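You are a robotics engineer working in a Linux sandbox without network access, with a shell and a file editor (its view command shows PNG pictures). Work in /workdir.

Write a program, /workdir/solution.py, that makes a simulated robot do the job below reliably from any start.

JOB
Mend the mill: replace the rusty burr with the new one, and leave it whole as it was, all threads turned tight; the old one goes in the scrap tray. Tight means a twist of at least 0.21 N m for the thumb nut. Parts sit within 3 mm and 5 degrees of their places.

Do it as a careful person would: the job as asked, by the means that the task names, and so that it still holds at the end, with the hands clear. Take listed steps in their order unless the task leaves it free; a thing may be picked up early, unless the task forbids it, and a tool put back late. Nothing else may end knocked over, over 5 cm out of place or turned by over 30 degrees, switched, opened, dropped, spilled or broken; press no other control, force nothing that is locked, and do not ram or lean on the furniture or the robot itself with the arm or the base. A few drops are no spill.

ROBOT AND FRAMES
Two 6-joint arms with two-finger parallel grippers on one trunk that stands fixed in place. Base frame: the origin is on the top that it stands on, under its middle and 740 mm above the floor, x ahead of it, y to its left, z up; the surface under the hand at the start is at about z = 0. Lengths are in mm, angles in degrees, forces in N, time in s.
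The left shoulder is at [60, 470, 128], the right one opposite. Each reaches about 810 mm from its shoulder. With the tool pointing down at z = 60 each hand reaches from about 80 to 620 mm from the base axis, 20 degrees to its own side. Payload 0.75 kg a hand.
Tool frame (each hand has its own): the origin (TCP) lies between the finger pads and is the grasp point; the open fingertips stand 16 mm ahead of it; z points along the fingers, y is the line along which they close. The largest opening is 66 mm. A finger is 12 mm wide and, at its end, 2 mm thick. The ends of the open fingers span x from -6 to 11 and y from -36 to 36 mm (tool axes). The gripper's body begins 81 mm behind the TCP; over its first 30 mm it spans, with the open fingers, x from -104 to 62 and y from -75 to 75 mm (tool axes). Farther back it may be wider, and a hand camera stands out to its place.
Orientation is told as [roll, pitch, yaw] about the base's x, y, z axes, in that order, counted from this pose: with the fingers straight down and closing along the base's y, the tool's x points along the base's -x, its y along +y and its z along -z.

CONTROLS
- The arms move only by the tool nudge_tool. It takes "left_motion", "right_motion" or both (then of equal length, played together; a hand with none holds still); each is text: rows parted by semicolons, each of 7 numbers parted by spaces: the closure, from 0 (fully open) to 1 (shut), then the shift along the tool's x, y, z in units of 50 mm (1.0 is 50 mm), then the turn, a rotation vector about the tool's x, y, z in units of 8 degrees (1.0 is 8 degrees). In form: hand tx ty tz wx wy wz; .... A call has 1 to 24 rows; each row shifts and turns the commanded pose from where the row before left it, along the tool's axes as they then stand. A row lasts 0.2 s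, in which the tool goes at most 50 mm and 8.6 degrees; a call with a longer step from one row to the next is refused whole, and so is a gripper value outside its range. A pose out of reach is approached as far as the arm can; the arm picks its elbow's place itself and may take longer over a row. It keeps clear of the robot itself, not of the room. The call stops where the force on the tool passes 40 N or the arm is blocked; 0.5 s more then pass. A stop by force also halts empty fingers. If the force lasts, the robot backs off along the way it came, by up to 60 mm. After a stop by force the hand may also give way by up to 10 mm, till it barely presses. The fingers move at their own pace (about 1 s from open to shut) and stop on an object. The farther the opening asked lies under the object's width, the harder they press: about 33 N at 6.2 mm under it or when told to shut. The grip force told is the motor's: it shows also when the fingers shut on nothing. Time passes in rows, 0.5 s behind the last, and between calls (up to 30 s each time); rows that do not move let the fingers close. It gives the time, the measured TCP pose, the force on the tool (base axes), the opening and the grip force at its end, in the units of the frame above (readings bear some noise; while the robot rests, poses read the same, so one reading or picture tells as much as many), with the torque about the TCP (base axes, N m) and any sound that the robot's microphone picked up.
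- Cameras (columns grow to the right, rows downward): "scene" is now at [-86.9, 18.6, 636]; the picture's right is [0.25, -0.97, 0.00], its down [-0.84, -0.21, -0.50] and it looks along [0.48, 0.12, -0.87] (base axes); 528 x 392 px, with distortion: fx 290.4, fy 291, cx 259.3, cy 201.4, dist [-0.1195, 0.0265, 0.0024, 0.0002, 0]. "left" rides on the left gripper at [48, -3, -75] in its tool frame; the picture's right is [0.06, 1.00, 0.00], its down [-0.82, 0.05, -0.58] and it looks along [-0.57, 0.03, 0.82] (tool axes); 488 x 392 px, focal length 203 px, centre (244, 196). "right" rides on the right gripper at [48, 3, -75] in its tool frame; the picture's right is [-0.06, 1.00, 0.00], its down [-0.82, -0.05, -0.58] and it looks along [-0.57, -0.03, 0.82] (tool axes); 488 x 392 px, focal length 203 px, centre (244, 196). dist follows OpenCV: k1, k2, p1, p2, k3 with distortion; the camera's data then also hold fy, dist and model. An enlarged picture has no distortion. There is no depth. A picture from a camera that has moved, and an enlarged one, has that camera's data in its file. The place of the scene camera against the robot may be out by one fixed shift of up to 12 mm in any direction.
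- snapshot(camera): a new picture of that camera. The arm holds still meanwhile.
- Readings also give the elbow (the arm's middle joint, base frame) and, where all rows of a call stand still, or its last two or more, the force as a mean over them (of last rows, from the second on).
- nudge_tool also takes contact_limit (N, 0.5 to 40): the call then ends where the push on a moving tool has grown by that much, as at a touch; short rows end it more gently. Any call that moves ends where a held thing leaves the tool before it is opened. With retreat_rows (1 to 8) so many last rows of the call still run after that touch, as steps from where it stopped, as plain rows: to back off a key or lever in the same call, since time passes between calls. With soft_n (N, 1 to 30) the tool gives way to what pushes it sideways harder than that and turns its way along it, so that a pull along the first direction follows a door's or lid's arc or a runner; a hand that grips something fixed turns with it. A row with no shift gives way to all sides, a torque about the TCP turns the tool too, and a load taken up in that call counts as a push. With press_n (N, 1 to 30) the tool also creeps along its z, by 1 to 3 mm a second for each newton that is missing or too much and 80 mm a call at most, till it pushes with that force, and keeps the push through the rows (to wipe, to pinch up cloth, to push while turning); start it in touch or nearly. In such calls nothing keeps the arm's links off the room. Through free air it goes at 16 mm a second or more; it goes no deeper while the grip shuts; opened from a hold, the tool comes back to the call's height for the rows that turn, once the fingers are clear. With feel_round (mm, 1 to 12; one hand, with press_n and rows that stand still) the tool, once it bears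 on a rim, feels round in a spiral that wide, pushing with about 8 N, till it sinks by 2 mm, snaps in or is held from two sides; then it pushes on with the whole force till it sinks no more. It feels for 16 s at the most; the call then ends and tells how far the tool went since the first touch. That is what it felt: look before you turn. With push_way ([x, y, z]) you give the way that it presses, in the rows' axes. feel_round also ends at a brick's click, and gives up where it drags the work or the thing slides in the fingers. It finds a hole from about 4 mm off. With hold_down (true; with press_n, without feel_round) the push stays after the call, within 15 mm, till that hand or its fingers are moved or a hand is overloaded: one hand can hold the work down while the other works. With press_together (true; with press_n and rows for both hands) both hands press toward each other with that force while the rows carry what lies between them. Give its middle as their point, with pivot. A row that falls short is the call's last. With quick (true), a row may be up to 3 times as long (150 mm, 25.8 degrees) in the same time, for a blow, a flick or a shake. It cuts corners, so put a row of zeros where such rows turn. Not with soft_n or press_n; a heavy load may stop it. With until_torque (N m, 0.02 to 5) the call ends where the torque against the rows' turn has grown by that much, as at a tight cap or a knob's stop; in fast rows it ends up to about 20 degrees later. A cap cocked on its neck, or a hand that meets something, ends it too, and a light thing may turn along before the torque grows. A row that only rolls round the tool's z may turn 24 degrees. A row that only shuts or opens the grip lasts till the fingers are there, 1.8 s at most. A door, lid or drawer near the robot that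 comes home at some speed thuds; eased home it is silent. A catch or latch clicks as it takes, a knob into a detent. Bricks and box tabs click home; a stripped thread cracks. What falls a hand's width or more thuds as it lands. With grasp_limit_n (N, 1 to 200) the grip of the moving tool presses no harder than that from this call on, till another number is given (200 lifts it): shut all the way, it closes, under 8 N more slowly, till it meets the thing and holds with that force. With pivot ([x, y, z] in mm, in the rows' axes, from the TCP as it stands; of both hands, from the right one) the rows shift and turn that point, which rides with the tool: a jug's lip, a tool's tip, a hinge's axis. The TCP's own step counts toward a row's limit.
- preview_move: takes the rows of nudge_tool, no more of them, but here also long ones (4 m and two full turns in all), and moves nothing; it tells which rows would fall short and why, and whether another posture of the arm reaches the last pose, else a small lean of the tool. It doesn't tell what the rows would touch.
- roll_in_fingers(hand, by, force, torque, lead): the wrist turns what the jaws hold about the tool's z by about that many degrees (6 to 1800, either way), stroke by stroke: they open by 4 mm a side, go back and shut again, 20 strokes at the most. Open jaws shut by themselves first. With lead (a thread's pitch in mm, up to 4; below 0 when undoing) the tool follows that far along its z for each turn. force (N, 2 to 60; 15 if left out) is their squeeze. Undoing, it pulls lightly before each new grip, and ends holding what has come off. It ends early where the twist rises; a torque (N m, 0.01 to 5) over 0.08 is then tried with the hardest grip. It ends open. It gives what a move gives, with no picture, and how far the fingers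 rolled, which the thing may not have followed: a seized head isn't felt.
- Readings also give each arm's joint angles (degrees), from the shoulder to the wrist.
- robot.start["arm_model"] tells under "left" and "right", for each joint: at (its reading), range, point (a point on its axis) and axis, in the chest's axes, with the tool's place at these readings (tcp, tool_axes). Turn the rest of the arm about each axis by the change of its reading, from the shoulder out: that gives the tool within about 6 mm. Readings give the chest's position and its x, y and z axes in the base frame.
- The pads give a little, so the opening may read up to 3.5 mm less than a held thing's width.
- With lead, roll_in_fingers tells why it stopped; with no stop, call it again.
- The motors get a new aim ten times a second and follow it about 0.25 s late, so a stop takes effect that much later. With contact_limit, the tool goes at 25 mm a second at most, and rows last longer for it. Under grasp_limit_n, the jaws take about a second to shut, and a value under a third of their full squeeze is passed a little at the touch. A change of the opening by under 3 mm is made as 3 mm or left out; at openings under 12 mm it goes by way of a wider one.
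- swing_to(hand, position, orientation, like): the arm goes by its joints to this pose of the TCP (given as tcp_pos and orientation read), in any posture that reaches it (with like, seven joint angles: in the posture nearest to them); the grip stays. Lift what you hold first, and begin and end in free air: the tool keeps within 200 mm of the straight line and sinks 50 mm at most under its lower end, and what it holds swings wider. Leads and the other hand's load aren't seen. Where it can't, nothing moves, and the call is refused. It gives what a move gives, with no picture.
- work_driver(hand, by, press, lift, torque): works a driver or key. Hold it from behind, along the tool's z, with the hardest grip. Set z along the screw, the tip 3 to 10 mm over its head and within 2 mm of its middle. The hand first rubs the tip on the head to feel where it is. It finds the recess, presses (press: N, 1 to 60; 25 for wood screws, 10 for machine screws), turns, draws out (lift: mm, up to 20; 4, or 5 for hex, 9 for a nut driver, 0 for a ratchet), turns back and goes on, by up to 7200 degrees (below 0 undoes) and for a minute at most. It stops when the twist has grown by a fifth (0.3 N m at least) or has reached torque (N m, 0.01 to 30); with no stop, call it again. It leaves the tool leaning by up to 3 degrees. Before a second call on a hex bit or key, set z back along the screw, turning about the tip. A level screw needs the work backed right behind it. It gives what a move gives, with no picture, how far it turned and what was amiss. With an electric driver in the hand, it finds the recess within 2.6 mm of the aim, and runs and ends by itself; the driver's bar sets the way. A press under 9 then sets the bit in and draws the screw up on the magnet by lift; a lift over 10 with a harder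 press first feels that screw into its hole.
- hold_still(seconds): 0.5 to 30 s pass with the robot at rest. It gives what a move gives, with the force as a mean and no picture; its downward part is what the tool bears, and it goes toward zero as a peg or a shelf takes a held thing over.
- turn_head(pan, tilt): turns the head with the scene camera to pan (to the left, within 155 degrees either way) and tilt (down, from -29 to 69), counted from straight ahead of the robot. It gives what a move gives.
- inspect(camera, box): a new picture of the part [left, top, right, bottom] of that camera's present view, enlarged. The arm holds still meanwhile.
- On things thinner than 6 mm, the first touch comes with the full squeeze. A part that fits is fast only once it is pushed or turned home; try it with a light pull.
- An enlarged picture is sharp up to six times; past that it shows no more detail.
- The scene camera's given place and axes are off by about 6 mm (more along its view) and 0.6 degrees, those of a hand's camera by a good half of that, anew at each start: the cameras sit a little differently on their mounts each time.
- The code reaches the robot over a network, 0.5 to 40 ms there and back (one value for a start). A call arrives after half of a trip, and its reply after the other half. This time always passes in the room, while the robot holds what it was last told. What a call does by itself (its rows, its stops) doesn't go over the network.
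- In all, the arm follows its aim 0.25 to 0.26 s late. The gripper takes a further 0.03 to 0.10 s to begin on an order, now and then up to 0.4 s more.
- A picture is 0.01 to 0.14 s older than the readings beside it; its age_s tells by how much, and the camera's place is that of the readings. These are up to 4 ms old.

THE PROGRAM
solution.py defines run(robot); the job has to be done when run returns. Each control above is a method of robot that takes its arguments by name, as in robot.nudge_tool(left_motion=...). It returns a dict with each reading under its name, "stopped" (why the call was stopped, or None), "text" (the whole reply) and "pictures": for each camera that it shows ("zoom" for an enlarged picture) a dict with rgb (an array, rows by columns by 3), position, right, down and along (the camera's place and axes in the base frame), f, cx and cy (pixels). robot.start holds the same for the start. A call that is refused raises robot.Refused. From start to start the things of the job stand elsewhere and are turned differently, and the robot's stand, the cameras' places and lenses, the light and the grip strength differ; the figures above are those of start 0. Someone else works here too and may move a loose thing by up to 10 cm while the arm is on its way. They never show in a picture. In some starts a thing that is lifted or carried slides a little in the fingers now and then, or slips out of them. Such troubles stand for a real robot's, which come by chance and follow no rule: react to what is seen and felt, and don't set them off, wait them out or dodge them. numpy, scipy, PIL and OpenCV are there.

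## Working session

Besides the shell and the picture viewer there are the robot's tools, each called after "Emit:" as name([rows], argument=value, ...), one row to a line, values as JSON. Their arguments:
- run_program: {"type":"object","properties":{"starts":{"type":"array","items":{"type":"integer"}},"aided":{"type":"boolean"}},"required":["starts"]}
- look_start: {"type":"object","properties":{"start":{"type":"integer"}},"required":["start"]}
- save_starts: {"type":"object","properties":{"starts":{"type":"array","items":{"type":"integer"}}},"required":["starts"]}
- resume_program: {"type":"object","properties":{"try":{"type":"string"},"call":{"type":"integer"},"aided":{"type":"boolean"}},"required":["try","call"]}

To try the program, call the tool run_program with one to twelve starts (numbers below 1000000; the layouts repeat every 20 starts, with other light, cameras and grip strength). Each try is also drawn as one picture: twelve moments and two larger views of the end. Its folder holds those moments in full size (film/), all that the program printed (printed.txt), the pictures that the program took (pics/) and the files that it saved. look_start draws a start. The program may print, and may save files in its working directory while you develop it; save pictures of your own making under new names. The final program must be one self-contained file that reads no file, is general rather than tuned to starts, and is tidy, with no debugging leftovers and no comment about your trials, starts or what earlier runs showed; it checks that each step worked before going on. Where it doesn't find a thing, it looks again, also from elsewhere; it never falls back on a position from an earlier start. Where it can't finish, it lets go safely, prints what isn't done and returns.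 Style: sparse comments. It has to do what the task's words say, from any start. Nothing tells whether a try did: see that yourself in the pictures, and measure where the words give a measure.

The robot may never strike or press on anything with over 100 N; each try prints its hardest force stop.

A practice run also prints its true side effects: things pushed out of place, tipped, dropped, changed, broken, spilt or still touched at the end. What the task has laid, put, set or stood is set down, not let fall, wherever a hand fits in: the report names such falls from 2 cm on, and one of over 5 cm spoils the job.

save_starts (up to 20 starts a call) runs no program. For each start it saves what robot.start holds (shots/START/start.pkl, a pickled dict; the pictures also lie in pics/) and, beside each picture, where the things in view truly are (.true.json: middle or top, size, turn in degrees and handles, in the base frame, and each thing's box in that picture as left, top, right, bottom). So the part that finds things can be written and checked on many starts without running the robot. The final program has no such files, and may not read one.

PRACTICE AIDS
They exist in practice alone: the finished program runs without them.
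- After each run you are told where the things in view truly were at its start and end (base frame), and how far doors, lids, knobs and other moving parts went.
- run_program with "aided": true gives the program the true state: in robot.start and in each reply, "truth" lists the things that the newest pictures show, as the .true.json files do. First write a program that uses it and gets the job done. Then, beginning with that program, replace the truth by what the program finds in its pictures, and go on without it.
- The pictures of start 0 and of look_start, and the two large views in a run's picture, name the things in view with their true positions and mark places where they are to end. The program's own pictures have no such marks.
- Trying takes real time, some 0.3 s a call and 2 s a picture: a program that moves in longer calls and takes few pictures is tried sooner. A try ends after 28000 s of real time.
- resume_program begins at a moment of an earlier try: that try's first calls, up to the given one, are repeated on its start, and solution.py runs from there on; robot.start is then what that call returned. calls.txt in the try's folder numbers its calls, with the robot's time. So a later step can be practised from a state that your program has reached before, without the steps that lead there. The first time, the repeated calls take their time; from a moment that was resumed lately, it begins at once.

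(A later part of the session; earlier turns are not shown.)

```bash
cd /workdir && sed -n 330,660p src/f_job.py
```

```text
        return p if on_lid else pic.on_level(uv, 3 + height)

    def recognise(self, pics, part, uv, reach):
        """The part's best pose near that pixel of the last picture, however it lies, and its score."""
        if part.yaws is ANY_YAW:
            turns = [(0, 0), (180, 0), *product((22, 45), range(0, 360, 30)), *product((68, 90, 120, 150), range(0, 360, 20))]
            turns = [turn([0, 0, yaw]) @ turn([0, lean, 0]) for lean, yaw in turns]
        else:
            turns = [turn([0, 0, yaw]) @ turn([roll, 0, 0]) for roll in (0, 90, -90, 180) for yaw in range(0, 360, 10)]
        guesses, others = [], self.in_sight()
        for R in turns:
            T = frame(R, -R @ part.centre)
            guesses.append(moved(T, self.floor_under(pics[-1], uv, -part.shape.extent(T)[0])))
        found = seek(pics[-1], part, [part], guesses, reach, others)
        options = []
        for _, T in found[:7] + [next(f for f in found if tilt(f[1]) < 1)]:
            part.T = T
            fit(pics, {part: part.spread(5, 5, 10, 8)}, [part], others, (5, 3, 2, 1.3, 1))
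            options.append((pics[-1].likeness(part, others) + 0.05 * (tilt(part.T) < 30) - self.doubt(part), part.T))
        score, part.T = max(options, key=lambda option: option[0])
        note('recognise', pics, [part], part.name, score, part.T[:3, 3], tilt(part.T), [(round(s, 2), round(tilt(T))) for s, T in options], others=others)  #DEV
        return score

    def doubt(self, part):
        """What speaks against a loose part at its pose: another thing is there, or a closer look didn't show it."""
        middle = apply(part.T, part.centre)
        core = [middle, [*middle[:2], part.shape.extent(part.T)[0] + 7]]
        taken = any(t.shape.distance(apply(inv(t.pose()), core)) < 3 for t in self.in_sight()[:-2] if t is not part)
        return 0.3 * (taken and not self.round_shaft(part)) + 0.12 * sum(norm(p - middle) < 25 for p in part.absent)

    def round_shaft(self, part):
        bore = min(r for r, _ in part.shape.profile or [(4, 0)])
        return norm(apply(inv(self.mill.T) @ part.pose(), [0, 0, part.shape.mid])[:2]) < bore + 3 and not part.fallen()

    def pick_out(self, camera, part, likely, count):
        """Tries the patches of the part's tint in that camera's view; tells whether one is the part."""
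        wide = camera.look()
        seen = Map(wide, part.centre[2])
        blobs = [(score - (norm(xy - likely[:2]) / 600 if likely is not None else 0), xy)
                 for score, xy in seen.blobs(part.tint, min(part.radius, 18 if part is self.crank else 52))
                 if self.map.top[self.map.cell(xy)] or norm(xy - self.mill.T[:2, 3]) < 190]
        if likely is not None and seen.seen[seen.cell(likely)]:
            blobs.append((0.3, likely[:2]))
        best = 0.0, part.T
        for _, xy in sorted(blobs, key=lambda blob: -blob[0])[:count]:
            p = np.r_[xy, part.centre[2]]
            size = wide.f * part.radius / norm(p - wide.T[:3, 3])
            near = camera.look(p, np.clip(70 / size, 1.2, 6))
            reach = int(min(130, 2 * size * near.f / wide.f))
            score = self.recognise([near], part, near.project(p), reach)
            best = max(best, (score, part.T), key=lambda b: b[0])
            if score > 0.68:
                break
        part.T = best[1]
        return best[0] > 0.55

    def search(self, part):
        """Looks for a part whose place is not known: from the head, then from the hands."""
        likely = part.pose()[:3, 3] if part.handled else None
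        part.put_on(None)
        self.survey()
        if not (part is self.old and self.in_tray(part) or any(
                self.pick_out(camera, part, likely, count) for camera, count in self.lookouts())):
            raise Trouble('the %s was not found' % part.name)
        middle = apply(part.T, part.centre)
        if self.round_shaft(part):
            self.calibrate(self.arms[0])
            if not self.inspect(self.arms[0], part):
                part.absent.append(middle)
            return
        part.lost = False
        if part is self.old and (np.abs(apply(inv(self.tray.T), middle)) < [48, 38, 35]).all():
            part.put_on(self.tray)

    def in_tray(self, part):
        middle = apply(self.tray.T, [0, 0, 18])
        pic = self.head.look(middle, 6)
        return self.recognise([pic], part, pic.project(middle), 110) > 0.6

    def lookouts(self):
        """Aims one camera after another at the table."""
        yield self.head, 4
        for pan, down in ((35, 66), (-35, 66), (80, 66), (-80, 66), (0, 60)):
            self.robot.turn_head(pan=pan, tilt=down)
            yield self.head, 3
        for arm, (x, y) in product(self.arms, ((0, 0), (90, 0), (0, 130), (0, -130), (-130, 0), (60, 300), (60, -300))):
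            try:
                self.calibrate(arm)
                self.travel(arm, self.view_pose(arm, self.mill.T[:3, 3] + [x, y, 0], 20, 270, 10))
            except Trouble:
                continue
            yield arm, 3

    # ------------------------------------------------------------ taking and laying down

    def choose(self, part, goal):
        """An arm and a grip that take the part to the goal, or else to a better place and posture on the table."""
        (part.width, grips), pose, part.lean = part.holds[0], part.pose(), 0
        for goal, arm, grip in product((goal, None), self.arms, () if part.fallen() else grips):
            if self.stance(arm, part, pose, grip, part.yaws) is not None and \
                    (goal is None or self.stance(arm, part, goal, grip, part.yaws) is not None):
                return arm, grip, False
        leans = (14, 24, 32, 90) if part.fallen() else (0,)
        for part.lean, (part.width, grips) in product(leans, part.holds[1:] if part.on is None else ()):
            options = []
            for grip, arm in product(grips, self.arms):
                end = part.laying(grip)
                H = self.stance(arm, part, pose, grip, part.yaws) if self.over_floor(end, part.opening, 1) else None
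                if H is not None:
                    options.append(((180 - tilt(H)) ** 2 + (180 - tilt(end)) ** 2 + 400 * self.arms.index(arm), arm, grip))
            if options:
                return (*min(options, key=lambda option: option[0])[1:], True)
        if part.on is self.mill:
            raise Trouble('the %s cannot be reached on the mill' % part.name)
        part.absent.append(apply(pose, part.centre))
        part.lost = True
        raise Awkward('the %s is out of reach' % part.name)

    def locate(self, arm, part):
        """Measures a loose part from above it."""
        others, wide, expected = self.in_sight(), arm.look(), apply(part.T, part.centre)
        part.T = seek(wide, part, [part], [part.T], 25, others)[0][1]
        best = 0.0, part.T
        for again in (False, True):
            if again and (best[0] > 0.58 or self.recognise([wide], part, wide.project(expected), 90) < 0.45):
                break
            middle = apply(part.T, part.centre)
            pics = [wide, arm.look(middle, np.clip(norm(middle - wide.T[:3, 3]) / part.radius / 2.5, 1.3, 4))]
            refine(pics, {part: part.spread(5, 5, 5, 5)}, [part], others, (6, 4, 2.5, 1.5, 1))
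            note('locate', pics, [part], part.name, share(part), part.T[:3, 3], tilt(part.T), others=others)  #DEV
            best = max(best, (pics[-1].likeness(part, others), part.T), key=lambda b: b[0])
        part.T = best[1]
        if best[0] < 0.43:
            part.absent.append(expected)
            part.lost = True
            raise Awkward('the %s is not where it was' % part.name)

    def take(self, arm, part, grip):
        """Looks at the part from above, grips it and lifts it clear."""
        mounted, fallen = part.on is self.mill, part.fallen()
        for attempt in range(5):
            H = self.stance(arm, part, part.pose(), grip, part.yaws)
            if H is None or part.fallen() != fallen or attempt == 4:
                raise Awkward('the %s needs another grip' % part.name)
            way = unit(UP - H[:3, 2]) if fallen else UP
            hover = moved(H, (25 if mounted else 55) * way)
            if mounted and not attempt:
                hover[2, 3] = max(hover[2, 3], self.aloft(hover)[2, 3])
            away = gap(arm.true, hover)
            if attempt and norm(away[:3]) < 8 and norm(away[3:]) < 25:
                break
            arm.closure = 1 - part.opening / 66
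            if attempt and norm(away) < 45:
                arm.move(hover, step=15)
            else:
                self.travel(arm, hover)
            if mounted:
                self.sight(arm, part.T[2, 3] + part.shape.mid, free={part: part.spread(0.7, 1, 2, 1)})
            else:
                self.locate(arm, part)
        part.blocked.append(H[:3, 1])
        self.close_in(arm, part, H, way)
        arm.grip(0)
        tlog(part)  #DEV
        if not part.width - 4 < arm.width < part.width + 3:
            raise Slip('the fingers missed the %s' % part.name)
        part.put_on(arm)
        part.handled, part.blocked, part.absent = True, [], []
        part.T[1, 3] = inv(grip)[1, 3]
        if mounted:
            self.draw_off(arm, part)
        else:
            arm.move(raised(arm.true, 30), step=10)
        self.check_held(arm, part)

    def close_in(self, arm, part, H, way):
        """Brings the open fingers round the part, stopping just short of what they touch."""
        arm.move(moved(H, 14 * way), step=10)
        drag, short = max(arm.force[2], 3), 0.0
        if not arm.arrived(1.2):
            arm.settle(moved(H, 14 * way), 1.2, 3)
        for _ in range(4):
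            arm.move(raised(H, short), step=6)
            if arm.force[2] > drag + 4 or arm.miss()[2] > 4.5:
                short += 1.5 + max(0, arm.miss()[2] - 1)
                log('touch', part.name, short, arm.force, arm.miss())  #DEV
            elif arm.arrived(1.0):
                break
            if short > 5:
                arm.move(moved(H, 40 * way), step=10)
                raise Awkward('something is in the way of the fingers at the %s' % part.name)

    def on_axis(self, part, z):
        """The tool's pose that has the held part on the shaft's axis at that height."""
        yaw = bearing((inv(self.mill.T) @ part.pose())[:3, 0]) if part.yaws is ANY_YAW else 0
        return self.mill.T @ upright(0, 0, z, yaw) @ inv(part.T)

    def height(self, part):
        return float((inv(self.mill.T) @ part.pose())[2, 3])

    def draw_off(self, arm, part):
        """Slides the held part up the shaft, rocking it where it binds."""
        here = inv(self.mill.T) @ part.pose()
        level = self.mill.T @ erect(here, part.shape.mid) @ inv(part.T)
        if tilt(here) > 1.5:
            arm.move(level, step=4, free=False)
        snug = part in (self.crank, self.nut)
        rise, rocks = 0.0, [0, 0] if part is self.nut else [1.5, -1.5, 3, -3]
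        while self.height(part) < TIP + 2:
            rise += 4 if rise < 8 or snug else 12
            arm.move(raised(level, rise), step=6, free=False)
            while arm.miss()[2] < (-5.5 if snug else -16) or arm.force[2] < -14:
                if not rocks:
                    arm.move(raised(arm.true, -2), free=False)
                    self.set_down(arm, part, arm.goal, self.height(part) - part.seat, self.mill)
                    self.threaded = part is self.nut
                    raise Stuck('the %s does not come off' % part.name)
                rock = jog(np.eye(4), np.array([0, 0, 0, 0, rocks.pop(0), 0]), 10)
                arm.move(raised(level @ rock, rise - 4), raised(level @ rock, rise), step=3, free=False)

    def touch_down(self, arm, part, H, floor=0.0):
        """Sets the held part down where it would be with the tool at H."""
        middle, place = apply(part.pose(), part.centre), apply(H @ part.T, part.centre)
        self.measure_held(arm, part, [arm.look(), arm.look(middle, 2 if part.radius < 30 else 1.3)])
        for part.lean in (part.lean, 14, 24, 32, 90):
            end = part.laying(inv(part.T))
            end = upright(*place[:2], floor, bearing(H[:3, 1]) - bearing(end[:3, 1])) @ end
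            if self.over_floor(end, part.opening, -3) and arm.reaches(end, margin=0):
                H = end
                break
        arm.settle(raised(H, 11), 1.5, 2)
        self.set_down(arm, part, raised(H, 11), 11, None)
        if part.lean < 45:
            part.T = erect(part.T)
            part.T[2, 3] = floor

    def set_down(self, arm, part, T, height, on):
        """Lowers the tool from T till the part, about that high over its place, stands, and lets go."""
        arm.begin_descent()
        for drop in np.arange(2.5, height + 18, 2.5):
            if arm.sink(raised(T, -drop)) > (2 if drop > height - 4 else 4.5):
                break
        log('down', part.name, part.pose()[:3, 3], tilt(part.pose()))  #DEV
        self.let_go(arm, part, on)

    def let_go(self, arm, part, on):
        part.put_on(on)
        arm.grip(part.opening)
        arm.move(raised(arm.true, 45), step=12)
        tlog(part)  #DEV

    def free_spot(self, arm, part):
        """The tool's pose for setting the held part down on bare table."""
        xy, room = self.map.xy[::5, ::5].reshape(-1, 2), self.map.room[::5, ::5].ravel()
        away = lambda p: np.linalg.norm(xy - p[:2], axis=1)
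        room = np.min([room, away(arm.shoulder) - 150, away(self.mill.T[:3, 3]) - 95, away(self.tray.T[:3, 3]) - 65], 0)
        cost = away(self.mill.T[:3, 3]) + 0.5 * np.abs(away(arm.shoulder) - 340)
        for other in self.parts:
            if other.on is None and other is not part and not other.lost:
                room = np.minimum(room, away(apply(other.T, other.centre)) - other.radius)
        for thing in (self.new, self.tray):
            cost += np.maximum(0, 150 + part.radius - away(thing.pose()[:3, 3])) * (3 if part is self.hopper else 1)
        cost += 3 * np.maximum(0, part.radius + 55 - room) + 3 * np.maximum(0, 210 - away(self.mill.T[:3, 3]))
        cost += 3 * np.maximum(0, 280 - away(np.zeros(2))) * part.balked
        for margin in (20, 8):
            fits = np.flatnonzero(room > max(part.radius, 28) + margin + 2)
            for k in fits[np.argsort(cost[fits])][:400]:
                H = self.stance(arm, part, upright(*xy[k]), part.laying(inv(part.T)), range(0, 360, 20))
                if H is not None and self.clearance(H, part.opening, part) > margin and all(
                        self.map.room[self.map.cell(p)] > 6 for p in apply(H, [[-110, y, -81] for y in (-75, 0, 75)])):
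                    return H
        raise Trouble('no room to lay down the %s' % part.name)

    def lay_aside(self, arm, part):
        H = self.free_spot(arm, part)
        self.travel(arm, raised(H, 30))
        self.touch_down(arm, part, H)

    def scrap(self, arm, part):
        for _ in range(3):
            place = raised(self.tray.T, 4)
            H = self.stance(arm, part, place, inv(part.T), ANY_YAW)
            if H is None:
                raise Trouble('the scrap tray is out of reach')
            self.travel(arm, raised(H, 70))
            if self.see_tray(arm) and norm(self.tray.T[:2, 3] - place[:2, 3]) < 25:
                break
        else:
            raise Astray('the scrap tray is not where it was')
        H = moved(H, self.tray.T[:3, 3] - place[:3, 3] + [0, 0, 4])
        arm.move(raised(H, 30), step=15)
        self.touch_down(arm, part, H, 4)
        part.put_on(self.tray)

    def see_tray(self, arm):
        pic, tray, others = arm.look(), self.tray, self.in_sight()
        kept = tray.T
        guesses = [moved(kept, [x, y, 0, 0, 0, a]) for x, y, a in product((-60, 0, 60), (-60, 0, 60), range(-30, 31, 10))]
        red = Map(pic, 15)
        inside = np.array([*product((-35, 0, 35), (-25, 0, 25), [0])], float)
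        mask = red.tinted(RED)
        ranked = [(score + np.mean([mask[red.cell(p)] for p in apply(T, inside)]), T)
                  for score, T in seek(pic, tray, [tray], guesses, 40, others)]
        score, tray.T = max(ranked, key=lambda r: r[0])
        fit([pic], {tray: [8, 8, 1, 0, 0, 6]}, [tray], others)
        note('tray', [pic], [tray], score, share(tray), gap(kept, tray.T), others=others)  #DEV
        if score < 0.8:
            tray.T = kept
        return score >= 0.8

    # ------------------------------------------------------------ putting parts on the shaft

    def slide_on(self, arm, part):
        """Threads the held part on the shaft, looking before each narrow place, and lets it go on its seat."""
        H = self.stance(arm, part, self.mill.T @ upright(z=part.seat), inv(part.T), part.yaws, 25)
        if H is None:
            raise Trouble('the %s cannot be brought to the mill' % part.name)
        part.play += 0.4
        self.travel(arm, raised(H, TIP + 14 - part.seat))
        self.sight(arm, TIP)
        arm.settle(self.on_axis(part, TIP + 8), 1.2)
        if part.gates[0] < TIP:
            self.feed(arm, part, part.gates[0] + 9)
        for _ in range(6):
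            self.sight(arm, min(self.height(part), TIP), 2.5 if part.gates[0] == TIP else 1.4)
            if self.feed(arm, part, part.rest - 7):
                break
            arm.move(raised(arm.true, 7), step=4, free=False)
        else:
            raise Stuck('the %s does not go on' % part.name)
        log('seated', part.name, gap(self.mill.T, part.pose()))  #DEV
```

```bash
cd /workdir && sed -n 660,940p src/f_job.py
```

```text
        log('seated', part.name, gap(self.mill.T, part.pose()))  #DEV
        self.let_go(arm, part, self.mill)
        if not self.inspect(arm, part):
            raise Slip('the %s is not on the shaft' % part.name)

    def feed(self, arm, part, lowest):
        """Lowers the held part along the shaft, stirring it where it catches; tells whether it got down."""
        T, z, stirs = self.on_axis(part, 0), self.height(part), 0
        arm.begin_descent()
        while z > lowest:
            fine = any(-20 < z - gate < 11 for gate in part.gates) or z < part.rest + 10
            z = max(lowest, z - (2.5 if fine else 7))
            load = arm.sink(raised(T, z), z > part.gates[-1] - 3)
            if load > (2 if fine else 3.5):
                log('bears', part.name, load, stirs, arm.trim, gap(self.mill.T, part.pose()))  #DEV
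                if self.height(part) < part.rest + min(4.5, 0.6 * (part.gates[-1] - part.rest)):
                    return True
                stirs += 1
                rock = part is self.crank
                if stirs > 5 or all(arm.stir(radius, radius * rock) > load - 0.8 for radius in (3, 4.5)):
                    return False
        return True

    def inspect(self, arm, part):
        """Measures where the part is on the shaft; tells whether it is there at all."""
        part.on, part.T, part.lost, arm.closure = self.mill, upright(z=part.seat), True, 0.0
        self.travel(arm, self.view_pose(arm, apply(self.mill.T, [0, 0, part.seat + 15]), 70, 110, 15))
        height, others, best = part.seat + 15, self.in_sight(), (0.0, part.T)
        pics = self.sight(arm, height, 1.8 if part.radius < 30 else 1.3)
        heights = (THREAD_START, part.seat, TIP) if part is self.nut else (part.seat, *part.gates)
        for z, yaw in product(heights, [0] if part.yaws is ANY_YAW else range(0, 360, 10)):
            part.T = upright(z=z, yaw=yaw)
            fit(pics, {part: part.spread(1.5, 1.5, 4, 4)}, [part], others, (5, 3, 2, 1.3, 1))
            best = max(best, (share(part), part.T), key=lambda b: b[0])
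            if best[0] > 0.7:
                break
        part.T, part.lost = best[1], best[0] < 0.5
        if not part.lost:
            refine(pics, {self.mill: NEARLY}, self.landmarks(), self.in_sight())
            fit(pics, {part: part.spread(1, 1, 4, 4)}, [part], self.in_sight())
            self.mill.T = erect(self.mill.T, height)
        note('inspect', pics, [part], part.name, best[0], share(part), gap(np.eye(4), part.T), part.seated(), others=others)  #DEV
        tlog(part, self.mill)  #DEV
        if part.seated() and part is not self.nut:
            part.T = part.T if part is self.crank else erect(part.T, part.shape.mid)
            part.T[2, 3] = part.seat
        return not part.lost

    # ------------------------------------------------------------ the thumb nut

    def over_nut(self, arm, way):
        """The tool's pose on the nut at the start of a stroke."""
        p = apply(self.mill.T, [0, 0, self.nut.T[2, 3] + 19])
        return hand_at(p, arm.azimuth(p) + way * STROKE / 2)

    def meet_nut(self, arm, way):
        arm.closure = 1 - 40 / 66
        self.travel(arm, raised(self.over_nut(arm, way), 22))
        self.see_nut(arm)
        arm.settle(raised(self.over_nut(arm, way), 14), 1.2)

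    def see_nut(self, arm):
        """Measures the nut, which marks the axis, and the crank, which droops while the nut is loose."""
        nut, crank = self.nut, self.crank
        self.sight(arm, TIP, 2.5, {nut: [0.5, 0.5, 3, 0, 0, 0], crank: [0, 0, 0, 0, 3, 0]})
        self.mill.T, nut.T = self.mill.T @ upright(*nut.T[:2, 3]), upright(z=nut.T[2, 3])
        crank.T = frame(turn([0, np.clip(rotvec(crank.T[:3, :3])[1], 0, 5), 0]), [0, 0, crank.seat])

    def grip_nut(self, arm, way):
        arm.settle(self.over_nut(arm, way), 0.8, 3, step=6)
        arm.grip(0)
        if abs(arm.width - self.nut.width) > 3.5:
            raise Slip('the fingers missed the thumb nut')

    def stroke(self, arm, way, press=0.0, **options):
        """One turn of the wrist with the nut in the fingers; tells whether it went all the way."""
        self.grip_nut(arm, way)
        advance, q = way * PITCH * STROKE / 360, arm.q[5]
        whole = arm.roll(way * STROKE, advance + press, **options)
        self.nut.T = raised(self.nut.T, -PITCH * (arm.q[5] - q) / 360)
        tlog(self.nut, self.crank)  #DEV
        return whole

    def wind_back(self, arm, way):
        arm.grip(40)
        arm.roll(-way * STROKE / 2 - arm.q[5])

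    def unscrew(self, arm):
        self.meet_nut(arm, -1)
        for count in range(14):
            loose = self.nut.T[2, 3] > THREAD_START - 0.5
            self.stroke(arm, -1)
            self.nut.T[2, 3] = min(self.nut.T[2, 3], THREAD_START)
            if loose:
                break
            self.wind_back(arm, -1)
            if count % 2 == 0:
                self.see_nut(arm)
        self.threaded = False
        self.leave_nut(arm)

    def leave_nut(self, arm):
        arm.grip(self.nut.opening)
        arm.move(raised(arm.true, 25), step=10)

    def screw_on(self, arm):
        nut = self.nut
        self.meet_nut(arm, 1)
        self.threaded = True
        for _ in range(14):
            z = nut.T[2, 3]
            press, rate = (1.5 if z > THREAD_START - 1.5 else 0), (10 if z < nut.seat + 1.6 else 23.9)
            if not self.stroke(arm, 1, press, rate=rate, until_torque=0.1):
                self.wind_back(arm, 0)
                self.see_nut(arm)
                if nut.T[2, 3] > nut.seat + 3:
                    self.unscrew(arm)
                    raise Stuck('the thumb nut binds on its thread')
                if self.tighten(arm):
                    self.tight = True
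                    return self.leave_nut(arm)
            self.wind_back(arm, 1)
            self.see_nut(arm)
        raise Stuck('the thumb nut does not come tight')

    def tighten(self, arm):
        """Turns the nut in small steps till the wrist feels it tight, short of where the pads would slip."""
        self.grip_nut(arm, 0)
        twists = []
        while len(twists) < 24 and sum(t > 0.2 for t in twists) < 7:
            arm.roll(2)
            twists.append(-np.mean([arm.feel() for _ in range(2)]) - WRIST_FRICTION)
            log('tighten', arm.q[5], twists[-1], arm.width)  #DEV
            tlog(self.nut, self.mill)  #DEV
            if min(twists[-2:]) > AIM_TWIST:
                break
        return max(twists) > TIGHT + 0.03

    # ------------------------------------------------------------ the order of the work

    def kept(self):
        """The parts that are on the mill as they should end."""
        kept = []
        for part, wanted in zip(self.on_mill()[2:], self.parts[1:]):
            if part is not wanted or not part.seated():
                break
            kept.append(part)
        return kept

    def goal(self, part):
        """Where the part goes next; None is the bare table."""
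        if part is self.old:
            return raised(self.tray.T, 4)
        below = [p for p in self.on_mill()[2:] if p is not part]
        ready = below == self.kept()[:len(below)] and part is self.parts[1 + len(below)] and self.old.on is self.tray
        return self.mill.T @ upright(z=part.seat) if ready and not part.balked else None

    def fetch(self, part):
        self.part = part
        part.balked = False
        arm, grip, part.balked = self.choose(part, self.goal(part))
        self.calibrate(arm)
        self.take(arm, part, grip)

    def deliver(self, arm, part):
        self.part, goal = part, self.goal(part)
        if goal is None or self.stance(arm, part, goal, inv(part.T), part.yaws) is None:
            self.lay_aside(arm, part)
        elif part is self.old:
            self.scrap(arm, part)
        else:
            self.slide_on(arm, part)

    def work_nut(self, work):
        self.part, self.tight = self.nut, False
        for margin, arm in product((4, STRETCHED), self.arms):
            if self.within_reach(arm, self.over_nut(arm, 0), raised(self.over_nut(arm, 0), 22), margin):
                self.calibrate(arm)
                return work(arm)
        raise Trouble('the thumb nut is out of reach')

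    def step(self):
        """Does the next thing that is needed; tells whether there was one."""
        stack, kept = self.on_mill()[2:], self.kept()
        held = [p for p in self.parts if p.on in self.arms]
        lost = [p for p in self.parts if p.lost]
        self.part = None
        if held:
            self.deliver(held[0].on, held[0])
        elif lost:
            self.search(lost[0])
        elif stack != kept and self.nut in stack and self.threaded:
            self.work_nut(self.unscrew)
        elif stack != kept:
            self.fetch(stack[-1])
        elif self.old.on is not self.tray:
            self.fetch(self.old)
        elif self.nut not in kept:
            self.fetch(self.parts[1 + len(kept)])
        elif not self.tight:
            self.work_nut(self.screw_on)
        elif not self.checked:
            self.checked = self.old.lost = True
        else:
            return False
        return True

    def recover(self, trouble):
        """Gets the hand clear and finds out how things stand."""
        if isinstance(trouble, Awkward):
            return
        if isinstance(trouble, Astray):
            return self.survey()
        part = self.part
        for arm in self.arms:
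            held = self.held(arm)
            if held and not isinstance(trouble, Slip):
                held.balked = True
                if norm(held.pose()[:2, 3] - self.mill.T[:2, 3]) < 8:
                    self.draw_off(arm, held)
            elif part and (held or norm(arm.true[:3, 3] - part.pose()[:3, 3]) < 150):
                near = norm(part.pose()[:2, 3] - self.mill.T[:2, 3]) < 60
                part.put_on(None)
                arm.grip(max(arm.width, min(arm.width + 14, part.opening)))
                arm.move(raised(arm.true, 30), step=10)
                if near:
                    self.inspect(arm, part)
                else:
                    part.lost = True

    def mend(self):
        troubles = []
        for _ in range(150):
            try:
                if troubles and troubles[-1]:
                    self.recover(troubles[-1])
                    troubles.append(None)
                checkpoint(self, 'step%d' % DEV['calls'])  #DEV
                if not self.step():
                    return
            except Trouble as trouble:
                print(trouble)
                log('TROUBLE', type(trouble).__name__, trouble, self.part and self.part.name)  #DEV
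                tlog(*self.parts, self.mill)  #DEV
                troubles.append(trouble)
                if [str(t) for t in troubles].count(str(trouble)) > (2 if type(trouble) is Trouble else 5):
                    return

    def withdraw(self, arm):
        """Sets down what the hand still holds, if need be right where it is, and takes the hand away."""
        part = self.held(arm)
        try:
            if part:
                self.lay_aside(arm, part)
        except Trouble as trouble:
            print(trouble)
            if self.held(arm) and not isinstance(trouble, Slip):
                self.set_down(arm, part, arm.true, part.shape.extent(part.pose())[0], None)
        arm.grip(max(arm.width, min(arm.width + 14, 66)))
        self.park(arm)

    def finish(self):
        for arm in self.arms:
            try:
                self.withdraw(arm)
            except Trouble as trouble:
                print(trouble)
        undone = ['the %s is not in its place' % p.name for p in self.parts[1:] if p not in self.kept()]
        undone += ['the thumb nut is not tight'] * (not self.tight)
        undone += ['the rusty burr is not seen in the scrap tray'] * (self.old.on is not self.tray)
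        print('Not done: ' + '; '.join(undone) if undone else 'The mill is mended.')


def run(robot):
    job = Job(robot)
    job.mend()
    job.finish()
```

```bash
cd /workdir && cat src/b_shapes.py src/c_vision.py
```

```text
def box_edges(box):
    return [(a, b) for step in (4, 2, 1) for k, (a, b) in enumerate(zip(corners(box), corners(box)[step:]))
            if not k & step]


HUB, BAR = ((-10.3, -10.3, 0), (10.3, 10.3, 10)), ((10.3, -5.9, 0), (88, 5.9, 5))
MILL = Shape(profile=[(31.5, 93), (31.5, 97), (29, 97), (29, 93), (12, 93), (12, 97), (5, 97)],
             boxes=[((-74, -74, 0), (74, 74, 9)), ((-57, -57, 0), (57, 57, 86)), ((-62, -62, 86), (62, 62, 92))],
             circles=[(31.5, 97), (31.5, 93), (29, 97), (29, 93), (12, 97)],
             rods=slab(75, 0, 10, 3) + slab(63, 85, 93, 3), mid=90)
SHAFT = Shape(profile=[(5, 97), (5, 178), (2.9, 178), (2.9, 197), (1.9, 198), (0, 198)],
              boxes=[((-3.3, -3.3, 178), (3.3, 3.3, 187.8))], circles=[(5, 178), (1.9, 198)],
              sides=[(5, 100, 5, 178), (2.85, 189, 2.85, 196.5)],
              lines=box_edges(((-3.5, -3.5, 178), (3.5, 3.5, 188))), mid=170)
BURR = Shape(profile=[(7.4, 0), (18.4, 0), (18.4, 14.5), (10.8, 28), (5.45, 28), (5.45, 2.1), (7.4, 0)],
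             circles=[(18.5, 0.2), (10.8, 28), (5.45, 28)], from_below=[(17.9, 0), (7.4, 0), (5.45, 2.1), (10.8, 28)],
             sides=[(18.4, 1, 18.4, 14), (18.4, 14.5, 10.8, 28)], mid=14)
RING = Shape(profile=[(21, 0), (27, 0), (27, 32), (25.5, 34), (15.3, 34), (15.3, 28), (21, 0)],
             circles=[(27, 32), (25.5, 34), (15.3, 34), (27, 0)], sides=[(27, 1, 27, 32)], mid=25)
HOPPER = Shape(profile=[(28, 8), (28, 0), (30.6, 0), (30.6, 8), (52, 37), (52, 51), (49, 51), (49, 37),
                        (30.5, 8.1), (19, 8.1)],
               circles=[(52, 51), (49, 51), (52, 37), (49, 37), (30.5, 8.1), (19, 8.1), (30.6, 0), (30.6, 8)],
               sides=[(52, 37, 52, 51), (30.6, 8, 52, 37), (30.6, 0, 30.6, 8)], mid=35)
CRANK = Shape(boxes=[HUB, BAR, ((73, -9, 12), (91, 9, 34))], circles=[(12.9, 31.6, 82.3)],
              lines=box_edges(HUB) + box_edges(BAR)[:4] + square(3.75, 10),
              sides=[(5.6, 6, 12.9, 20.3, 82.3), (12.9, 20.3, 12.9, 31.6, 82.3)], mid=5)
NUT = Shape(profile=[(4.4, 0), (8, 0), (8, 5), (13.9, 5), (13.9, 16), (3.2, 16), (3.2, 1.3), (4.4, 0)],
            circles=[(13.9, 16), (3.2, 16), (13.9, 5), (8, 0)],
            from_below=[(13.9, 16), (13.9, 5), (8, 0), (4.4, 0), (3.2, 1.3)],
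            sides=[(13.9, 5, 13.9, 16), (8, 0, 8, 5)], mid=12)
TRAY = Shape(boxes=[((-60, y, 0), (60, y + 2, 23)) for y in (-50, 48)]
             + [((x, -50, 0), (x + 2, 50, 23)) for x in (-60, 58)],
             lines=[((-48, y, 24), (48, y, 24)) for y in (-50, 50)] + [((x, -38, 24), (x, 38, 24)) for x in (-60, 60)],
             mid=24)
PAGE = [(0, -210, 0), (0, 210, 0), (134, 210, 265), (134, -210, 265)]
LEAFLET_OUTLINE = Shape(lines=list(zip(PAGE, PAGE[1:] + PAGE[:1])), mid=130)
LEAFLET = Shape(boxes=[((27 * k - 20, -220, 0), (195, 220, 53 * k + 53)) for k in range(5)])
MAST = Shape(profile=[(45, 0), (45, 700)])
ARM_BASE = Shape(profile=[(118, 0), (118, 150)])
HAND_BODY = np.array([*product((-104, -62, -20, 20, 62), (-75, -38, 0, 38, 75), (-81, -111)),
                      *product((-45, 0, 45), (-45, 0, 45), (-150, -200))], float)


# ---------------------------------------------------------------- vision

# A tint is a range of hue, of saturation and of brightness, against the table's white.
STEEL = (-180, 180), (0, 0.22), (0.2, 0.85)
BRASS = (28, 62), (0.35, 2), (0.25, 9)
RUST = (5, 32), (0.35, 2), (0.15, 0.9)
IRON = (-180, 180), (0, 0.3), (0, 0.45)
RED = (-14, 14), (0.22, 2), (0.3, 9)


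def white_of(pixels):
    light = pixels.min(1)
    return np.median(pixels[light >= np.percentile(light, 65)], 0)


def shades(rgb):
    hue, colour, light = cv2.split(cv2.cvtColor(rgb.astype(np.float32), cv2.COLOR_RGB2HSV))
    return wrap(hue), colour, light


def tinted(values, tint):
    return np.all([(low <= value) & (value <= high) for value, (low, high) in zip(values, tint)], 0)


class Thing:
    """A shape with its pose on another thing, in a hand or in the room."""

    def __init__(self, name, shape, T, on=None):
        self.name, self.shape, self.T, self.on = name, shape, T, on
        self.matches = np.zeros(0)

    def pose(self):
        return self.T if self.on is None else self.on.pose() @ self.T

    def put_on(self, on):
        self.T = self.pose() if on is None else inv(on.pose()) @ self.pose()
        self.on = on


class Picture:
    def __init__(self, data, T=None, white=None):
        self.rgb = data['rgb']
        self.h, self.w = self.rgb.shape[:2]
        self.f, self.c = data['f'], np.array([data['cx'], data['cy']]) - 0.5
        if data.get('dist') is not None:
            K = np.array([[self.f, 0, self.c[0]], [0, data.get('fy', self.f), self.c[1]], [0, 0, 1]])
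            plain = np.array([[self.f, 0, self.c[0]], [0, self.f, self.c[1]], [0, 0, 1]])
            self.rgb = cv2.undistort(self.rgb, K, np.array(data['dist'], float), None, plain)
        axes = np.array([data['right'], data['down'], data['along']], float).T
        self.T = frame(Rotation.from_matrix(axes).as_matrix(), data['position']) if T is None else T
        self.img = cv2.GaussianBlur(self.rgb.astype(np.float32), (0, 0), 0.8)
        self.white = white_of(self.img.reshape(-1, 3)) if white is None else white
        self.maps = {}

    def project(self, P):
        P = (np.asarray(P, float) - self.T[:3, 3]) @ self.T[:3, :3]
        return self.c + self.f * P[..., :2] / np.maximum(P[..., 2:], 1.0)

    def ray(self, uv):
        return self.T[:3, :3] @ unit(np.r_[uv - self.c, self.f])

    def on_level(self, uv, z):
        d = self.ray(uv)
        return self.T[:3, 3] + d * (z - self.T[2, 3]) / min(d[2], -1e-3)

    def inside(self, uv, margin=3):
        return (uv > margin).all(-1) & (uv < [self.w - 1 - margin, self.h - 1 - margin]).all(-1)

    def box_round(self, P, zoom):
        half = np.array([self.w, self.h]) / zoom / 2
        uv = np.clip(self.project(P), half, [self.w, self.h] - half)
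        return [int(round(v)) for v in (*(uv - half), *(uv + half))]

    def outline(self, things, others=()):
        """Rows of thing number, point on the thing, pixel and edge normal for the edges in view."""
        bodies = [(t.shape, t.pose()) for t in (*things, *(o for o in others if o not in things))]
        out = []
        for i, (shape, T) in enumerate(bodies[:len(things)]):
            eye = apply(inv(T), self.T[:3, 3])
            E = shape.edges(eye, self.f / max(norm(eye - [0, 0, shape.mid]), 60))
            E = E[self.inside(self.project(apply(T, E[:, :3])))]
            for other, To in bodies:
                E = E[~other.hides(apply(inv(To), self.T[:3, 3]), apply(inv(To) @ T, E[:, :3]))]
            E = E[np.sort(np.unique(self.project(apply(T, E[:, :3])) // 4 @ [1, 1000], return_index=True)[1])]
            uv = self.project(apply(T, E[:, :3]))
            along = unit(self.project(apply(T, E[:, :3] + 0.1 * E[:, 3:])) - uv)
            out.append(np.c_[np.full(len(E), i), E[:, :3], uv, along[:, 1], -along[:, 0]])
        return np.vstack(out)

    def likeness(self, part, others):
        """How sure the part's last fit is: by its edges, the colour within them and how much of it shows."""
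        S = self.outline([part], others)
        if len(S) < 12:
            return 0.0
        uv, n = S[:, 4:6], S[:, 6:8]
        inward = n * np.sign(((self.project(apply(part.pose(), part.centre)) - uv) * n).sum(1, keepdims=True))
        within = cv2.remap(self.img, np.float32([uv + 3 * inward, uv + 7 * inward]), None, cv2.INTER_LINEAR)
        colour, shows = tinted(shades(within / self.white), part.tint[:2]).mean(), len(S) / len(self.outline([part]))
        DEV['cs'] = colour, shows, share(part)  #DEV
        return share(part) * min(1, 0.4 + colour) * min(1, 0.3 + shows)

    def edges_across(self, S, reach):
        """Places and strengths of the edges met along each outline point's normal."""
        s = np.arange(-reach - 1, reach + 2, dtype=np.float32)
        uv, n, colour = S[:, None, 4:6], S[:, None, 6:8], 0
        for aside in (-1.5, 0, 1.5):
            xy = (uv + aside * n[..., ::-1] * [-1, 1] + s[None, :, None] * n).astype(np.float32)
            colour = colour + cv2.remap(self.img, xy[..., 0], xy[..., 1], cv2.INTER_LINEAR,
                                        borderMode=cv2.BORDER_REPLICATE) / 3
        g = np.linalg.norm(colour[:, 2:] - colour[:, :-2], axis=2) / 2
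        a, b, c = g[:, :-2], g[:, 1:-1], g[:, 2:]
        peak = (b > a) & (b >= c)
        at = s[2:-2] + np.where(peak, 0.5 * (a - c) / np.minimum(a - 2 * b + c, -1e-6), 0)
        return at, np.where(peak, b ** 2 / (b ** 2 + 16), 0)

    def edge_maps(self, blur):
        if blur not in self.maps:
            gx, gy = (cv2.Sobel(self.img, cv2.CV_32F, i, 1 - i) / 8 for i in (1, 0))
            xx, xy, yy = (gx * gx).sum(2), (gx * gy).sum(2), (gy * gy).sum(2)
            self.maps[blur] = []
            for a in np.arange(12) * np.pi / 6:
                m = np.maximum((np.cos(a) * (xx - yy) + 2 * np.sin(a) * xy) / (xx + yy + 25), 0) ** 2
                m = cv2.dilate(m.astype(np.float32), np.ones((3, 3)))
                self.maps[blur].append(cv2.GaussianBlur(m, (0, 0), blur))
        return self.maps[blur]

    def best_shift(self, S, reach, blur=1.5):
        """The shift in pixels that lays the outline best on the picture's edges, and its score."""
        if len(S) < 12:
            return np.zeros(2), 0.0
        S, size = S[::1 + len(S) // 400], 2 * reach + 1
        maps = [cv2.copyMakeBorder(m, *[reach] * 4, cv2.BORDER_CONSTANT, value=0.1) for m in self.edge_maps(blur)]
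        total = np.zeros((size, size), np.float32)
        bins = np.round(np.arctan2(S[:, 7], S[:, 6]) * 12 / np.pi).astype(int) % 12
        for (u, v), b in zip(np.round(S[:, 4:6]).astype(int), bins):
            total += maps[b][v:v + size, u:u + size]
        v, u = np.unravel_index(total.argmax(), total.shape)
        return np.array([u - reach, v - reach], float), float(total.max()) / len(S)


def seek(pic, root, things, guesses, reach, others=(), level=True, blur=1.5):
    """Poses of root, best first, from sliding each guess over the picture.

    A level search keeps the guess's height; otherwise it is swung about the camera.
    """
    kept, found = root.T, []
    base = np.eye(4) if root.on is None else root.on.pose()
    for T in guesses:
        for span in (reach, 5):
            root.T = inv(base) @ T
            shift, score = pic.best_shift(pic.outline(things, others), span, blur)
            middle = apply(T, [0, 0, root.shape.mid])
            uv = pic.project(middle)
            if level:
                T = moved(T, pic.on_level(uv + shift, middle[2]) - middle)
            else:
                R = turn(np.degrees(np.cross(pic.ray(uv), pic.ray(uv + shift))))
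                T = frame(R, pic.T[:3, 3] - R @ pic.T[:3, 3]) @ T
        found.append((score, T))
    root.T = kept
    return sorted(found, key=lambda f: -f[0])


def fit(pics, free, things, others=(), widths=(4, 2.5, 1.5, 1.0)):
    """Moves the free things (each with its spread in shift and turn) till the edges of things match.

    Returns the information matrix of the motion; each thing keeps how well its edge points matched.
    """
    start = {t: t.T for t in free}
    spread = np.concatenate([np.array(s, float) for s in free.values()])
    used = np.flatnonzero(spread)

    def place(x):
        d = np.zeros(len(spread))
        d[used] = x
        for t, step in zip(free, d.reshape(-1, 6)):
            t.T = jog(start[t], step, t.shape.mid)

    def offsets(x):
        place(x)
        poses, out = np.array([t.pose() for t in things]), []
        for pic, S in views:
            T = poses[S[:, 0].astype(int)]
            P = np.einsum('nij,nj->ni', T[:, :3, :3], S[:, 1:4]) + T[:, :3, 3]
            out.append(((pic.project(P) - S[:, 4:6]) * S[:, 6:8]).sum(1))
        return np.concatenate(out)

    x, prior = np.zeros(len(used)), np.diag(spread[used] ** -2.0)
    for width in widths:
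        views = [(pic, S) for pic in pics for S in [pic.outline(things, others)] if len(S)]
        if not views:
            for t in things:
                t.matches = np.zeros(0)
            return prior
        met = [pic.edges_across(S, int(3 * width + 2)) for pic, S in views]
        at, strength = (np.vstack([m[k] for m in met]) for k in (0, 1))
        J = np.array([offsets(x + e) for e in 1e-3 * np.eye(len(x))]).T / 1e-3
        d = np.zeros(len(at))
        for _ in range(5):
            like = strength * np.exp(-0.5 * ((at - d[:, None]) / width) ** 2)
            total = like.sum(1) + 1e-9
            weighted = J.T * total / (total + 0.15) / (4 * width ** 2)
            H = weighted @ J + prior
            step = np.linalg.solve(H, weighted @ ((like * at).sum(1) / total - d) - prior @ x)
            x, d = x + step, d + J @ step
        place(x)
    owner = np.concatenate([S[:, 0] for _, S in views])
    for i, t in enumerate(things):
        t.matches = like.max(1)[owner == i]
    return H


def refine(pics, free, things, others=(), widths=(4, 2.5, 1.5, 1.0)):
    """Like fit, but also from nearer and farther off, as edges that lie close together can be mixed up."""
    root, results = next(iter(free)), []
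    base = np.eye(4) if root.on is None else root.on.pose()
    eye = apply(inv(base), pics[0].T[:3, 3])

    def attempt(poses, depth, widths):
        for thing, T in zip(free, poses):
            thing.T = T
        root.T = moved(root.T, depth * (apply(root.T, [0, 0, root.shape.mid]) - eye))
        information = fit(pics, free, things, others, widths)
        results.append((share(*things), [t.T for t in free], [t.matches for t in things], information))

    start = [t.T for t in free]
    attempt(start, 0, widths)
    for poses, depth in [(start, 0)] + [(results[0][1], depth) for depth in (-0.018, 0.018, -0.036, 0.036)]:
        attempt(poses, depth, (1.5, 1, 1))
    _, poses, matches, information = max(results, key=lambda result: result[0])
    for thing, T in zip(free, poses):
        thing.T = T
    for thing, found in zip(things, matches):
        thing.matches = found
    return information


def share(*things):
    """The share of these things' edges that their last fit found."""
    matches = np.concatenate([t.matches for t in things])
    return float(matches.sum() / (len(matches) + 8))
```

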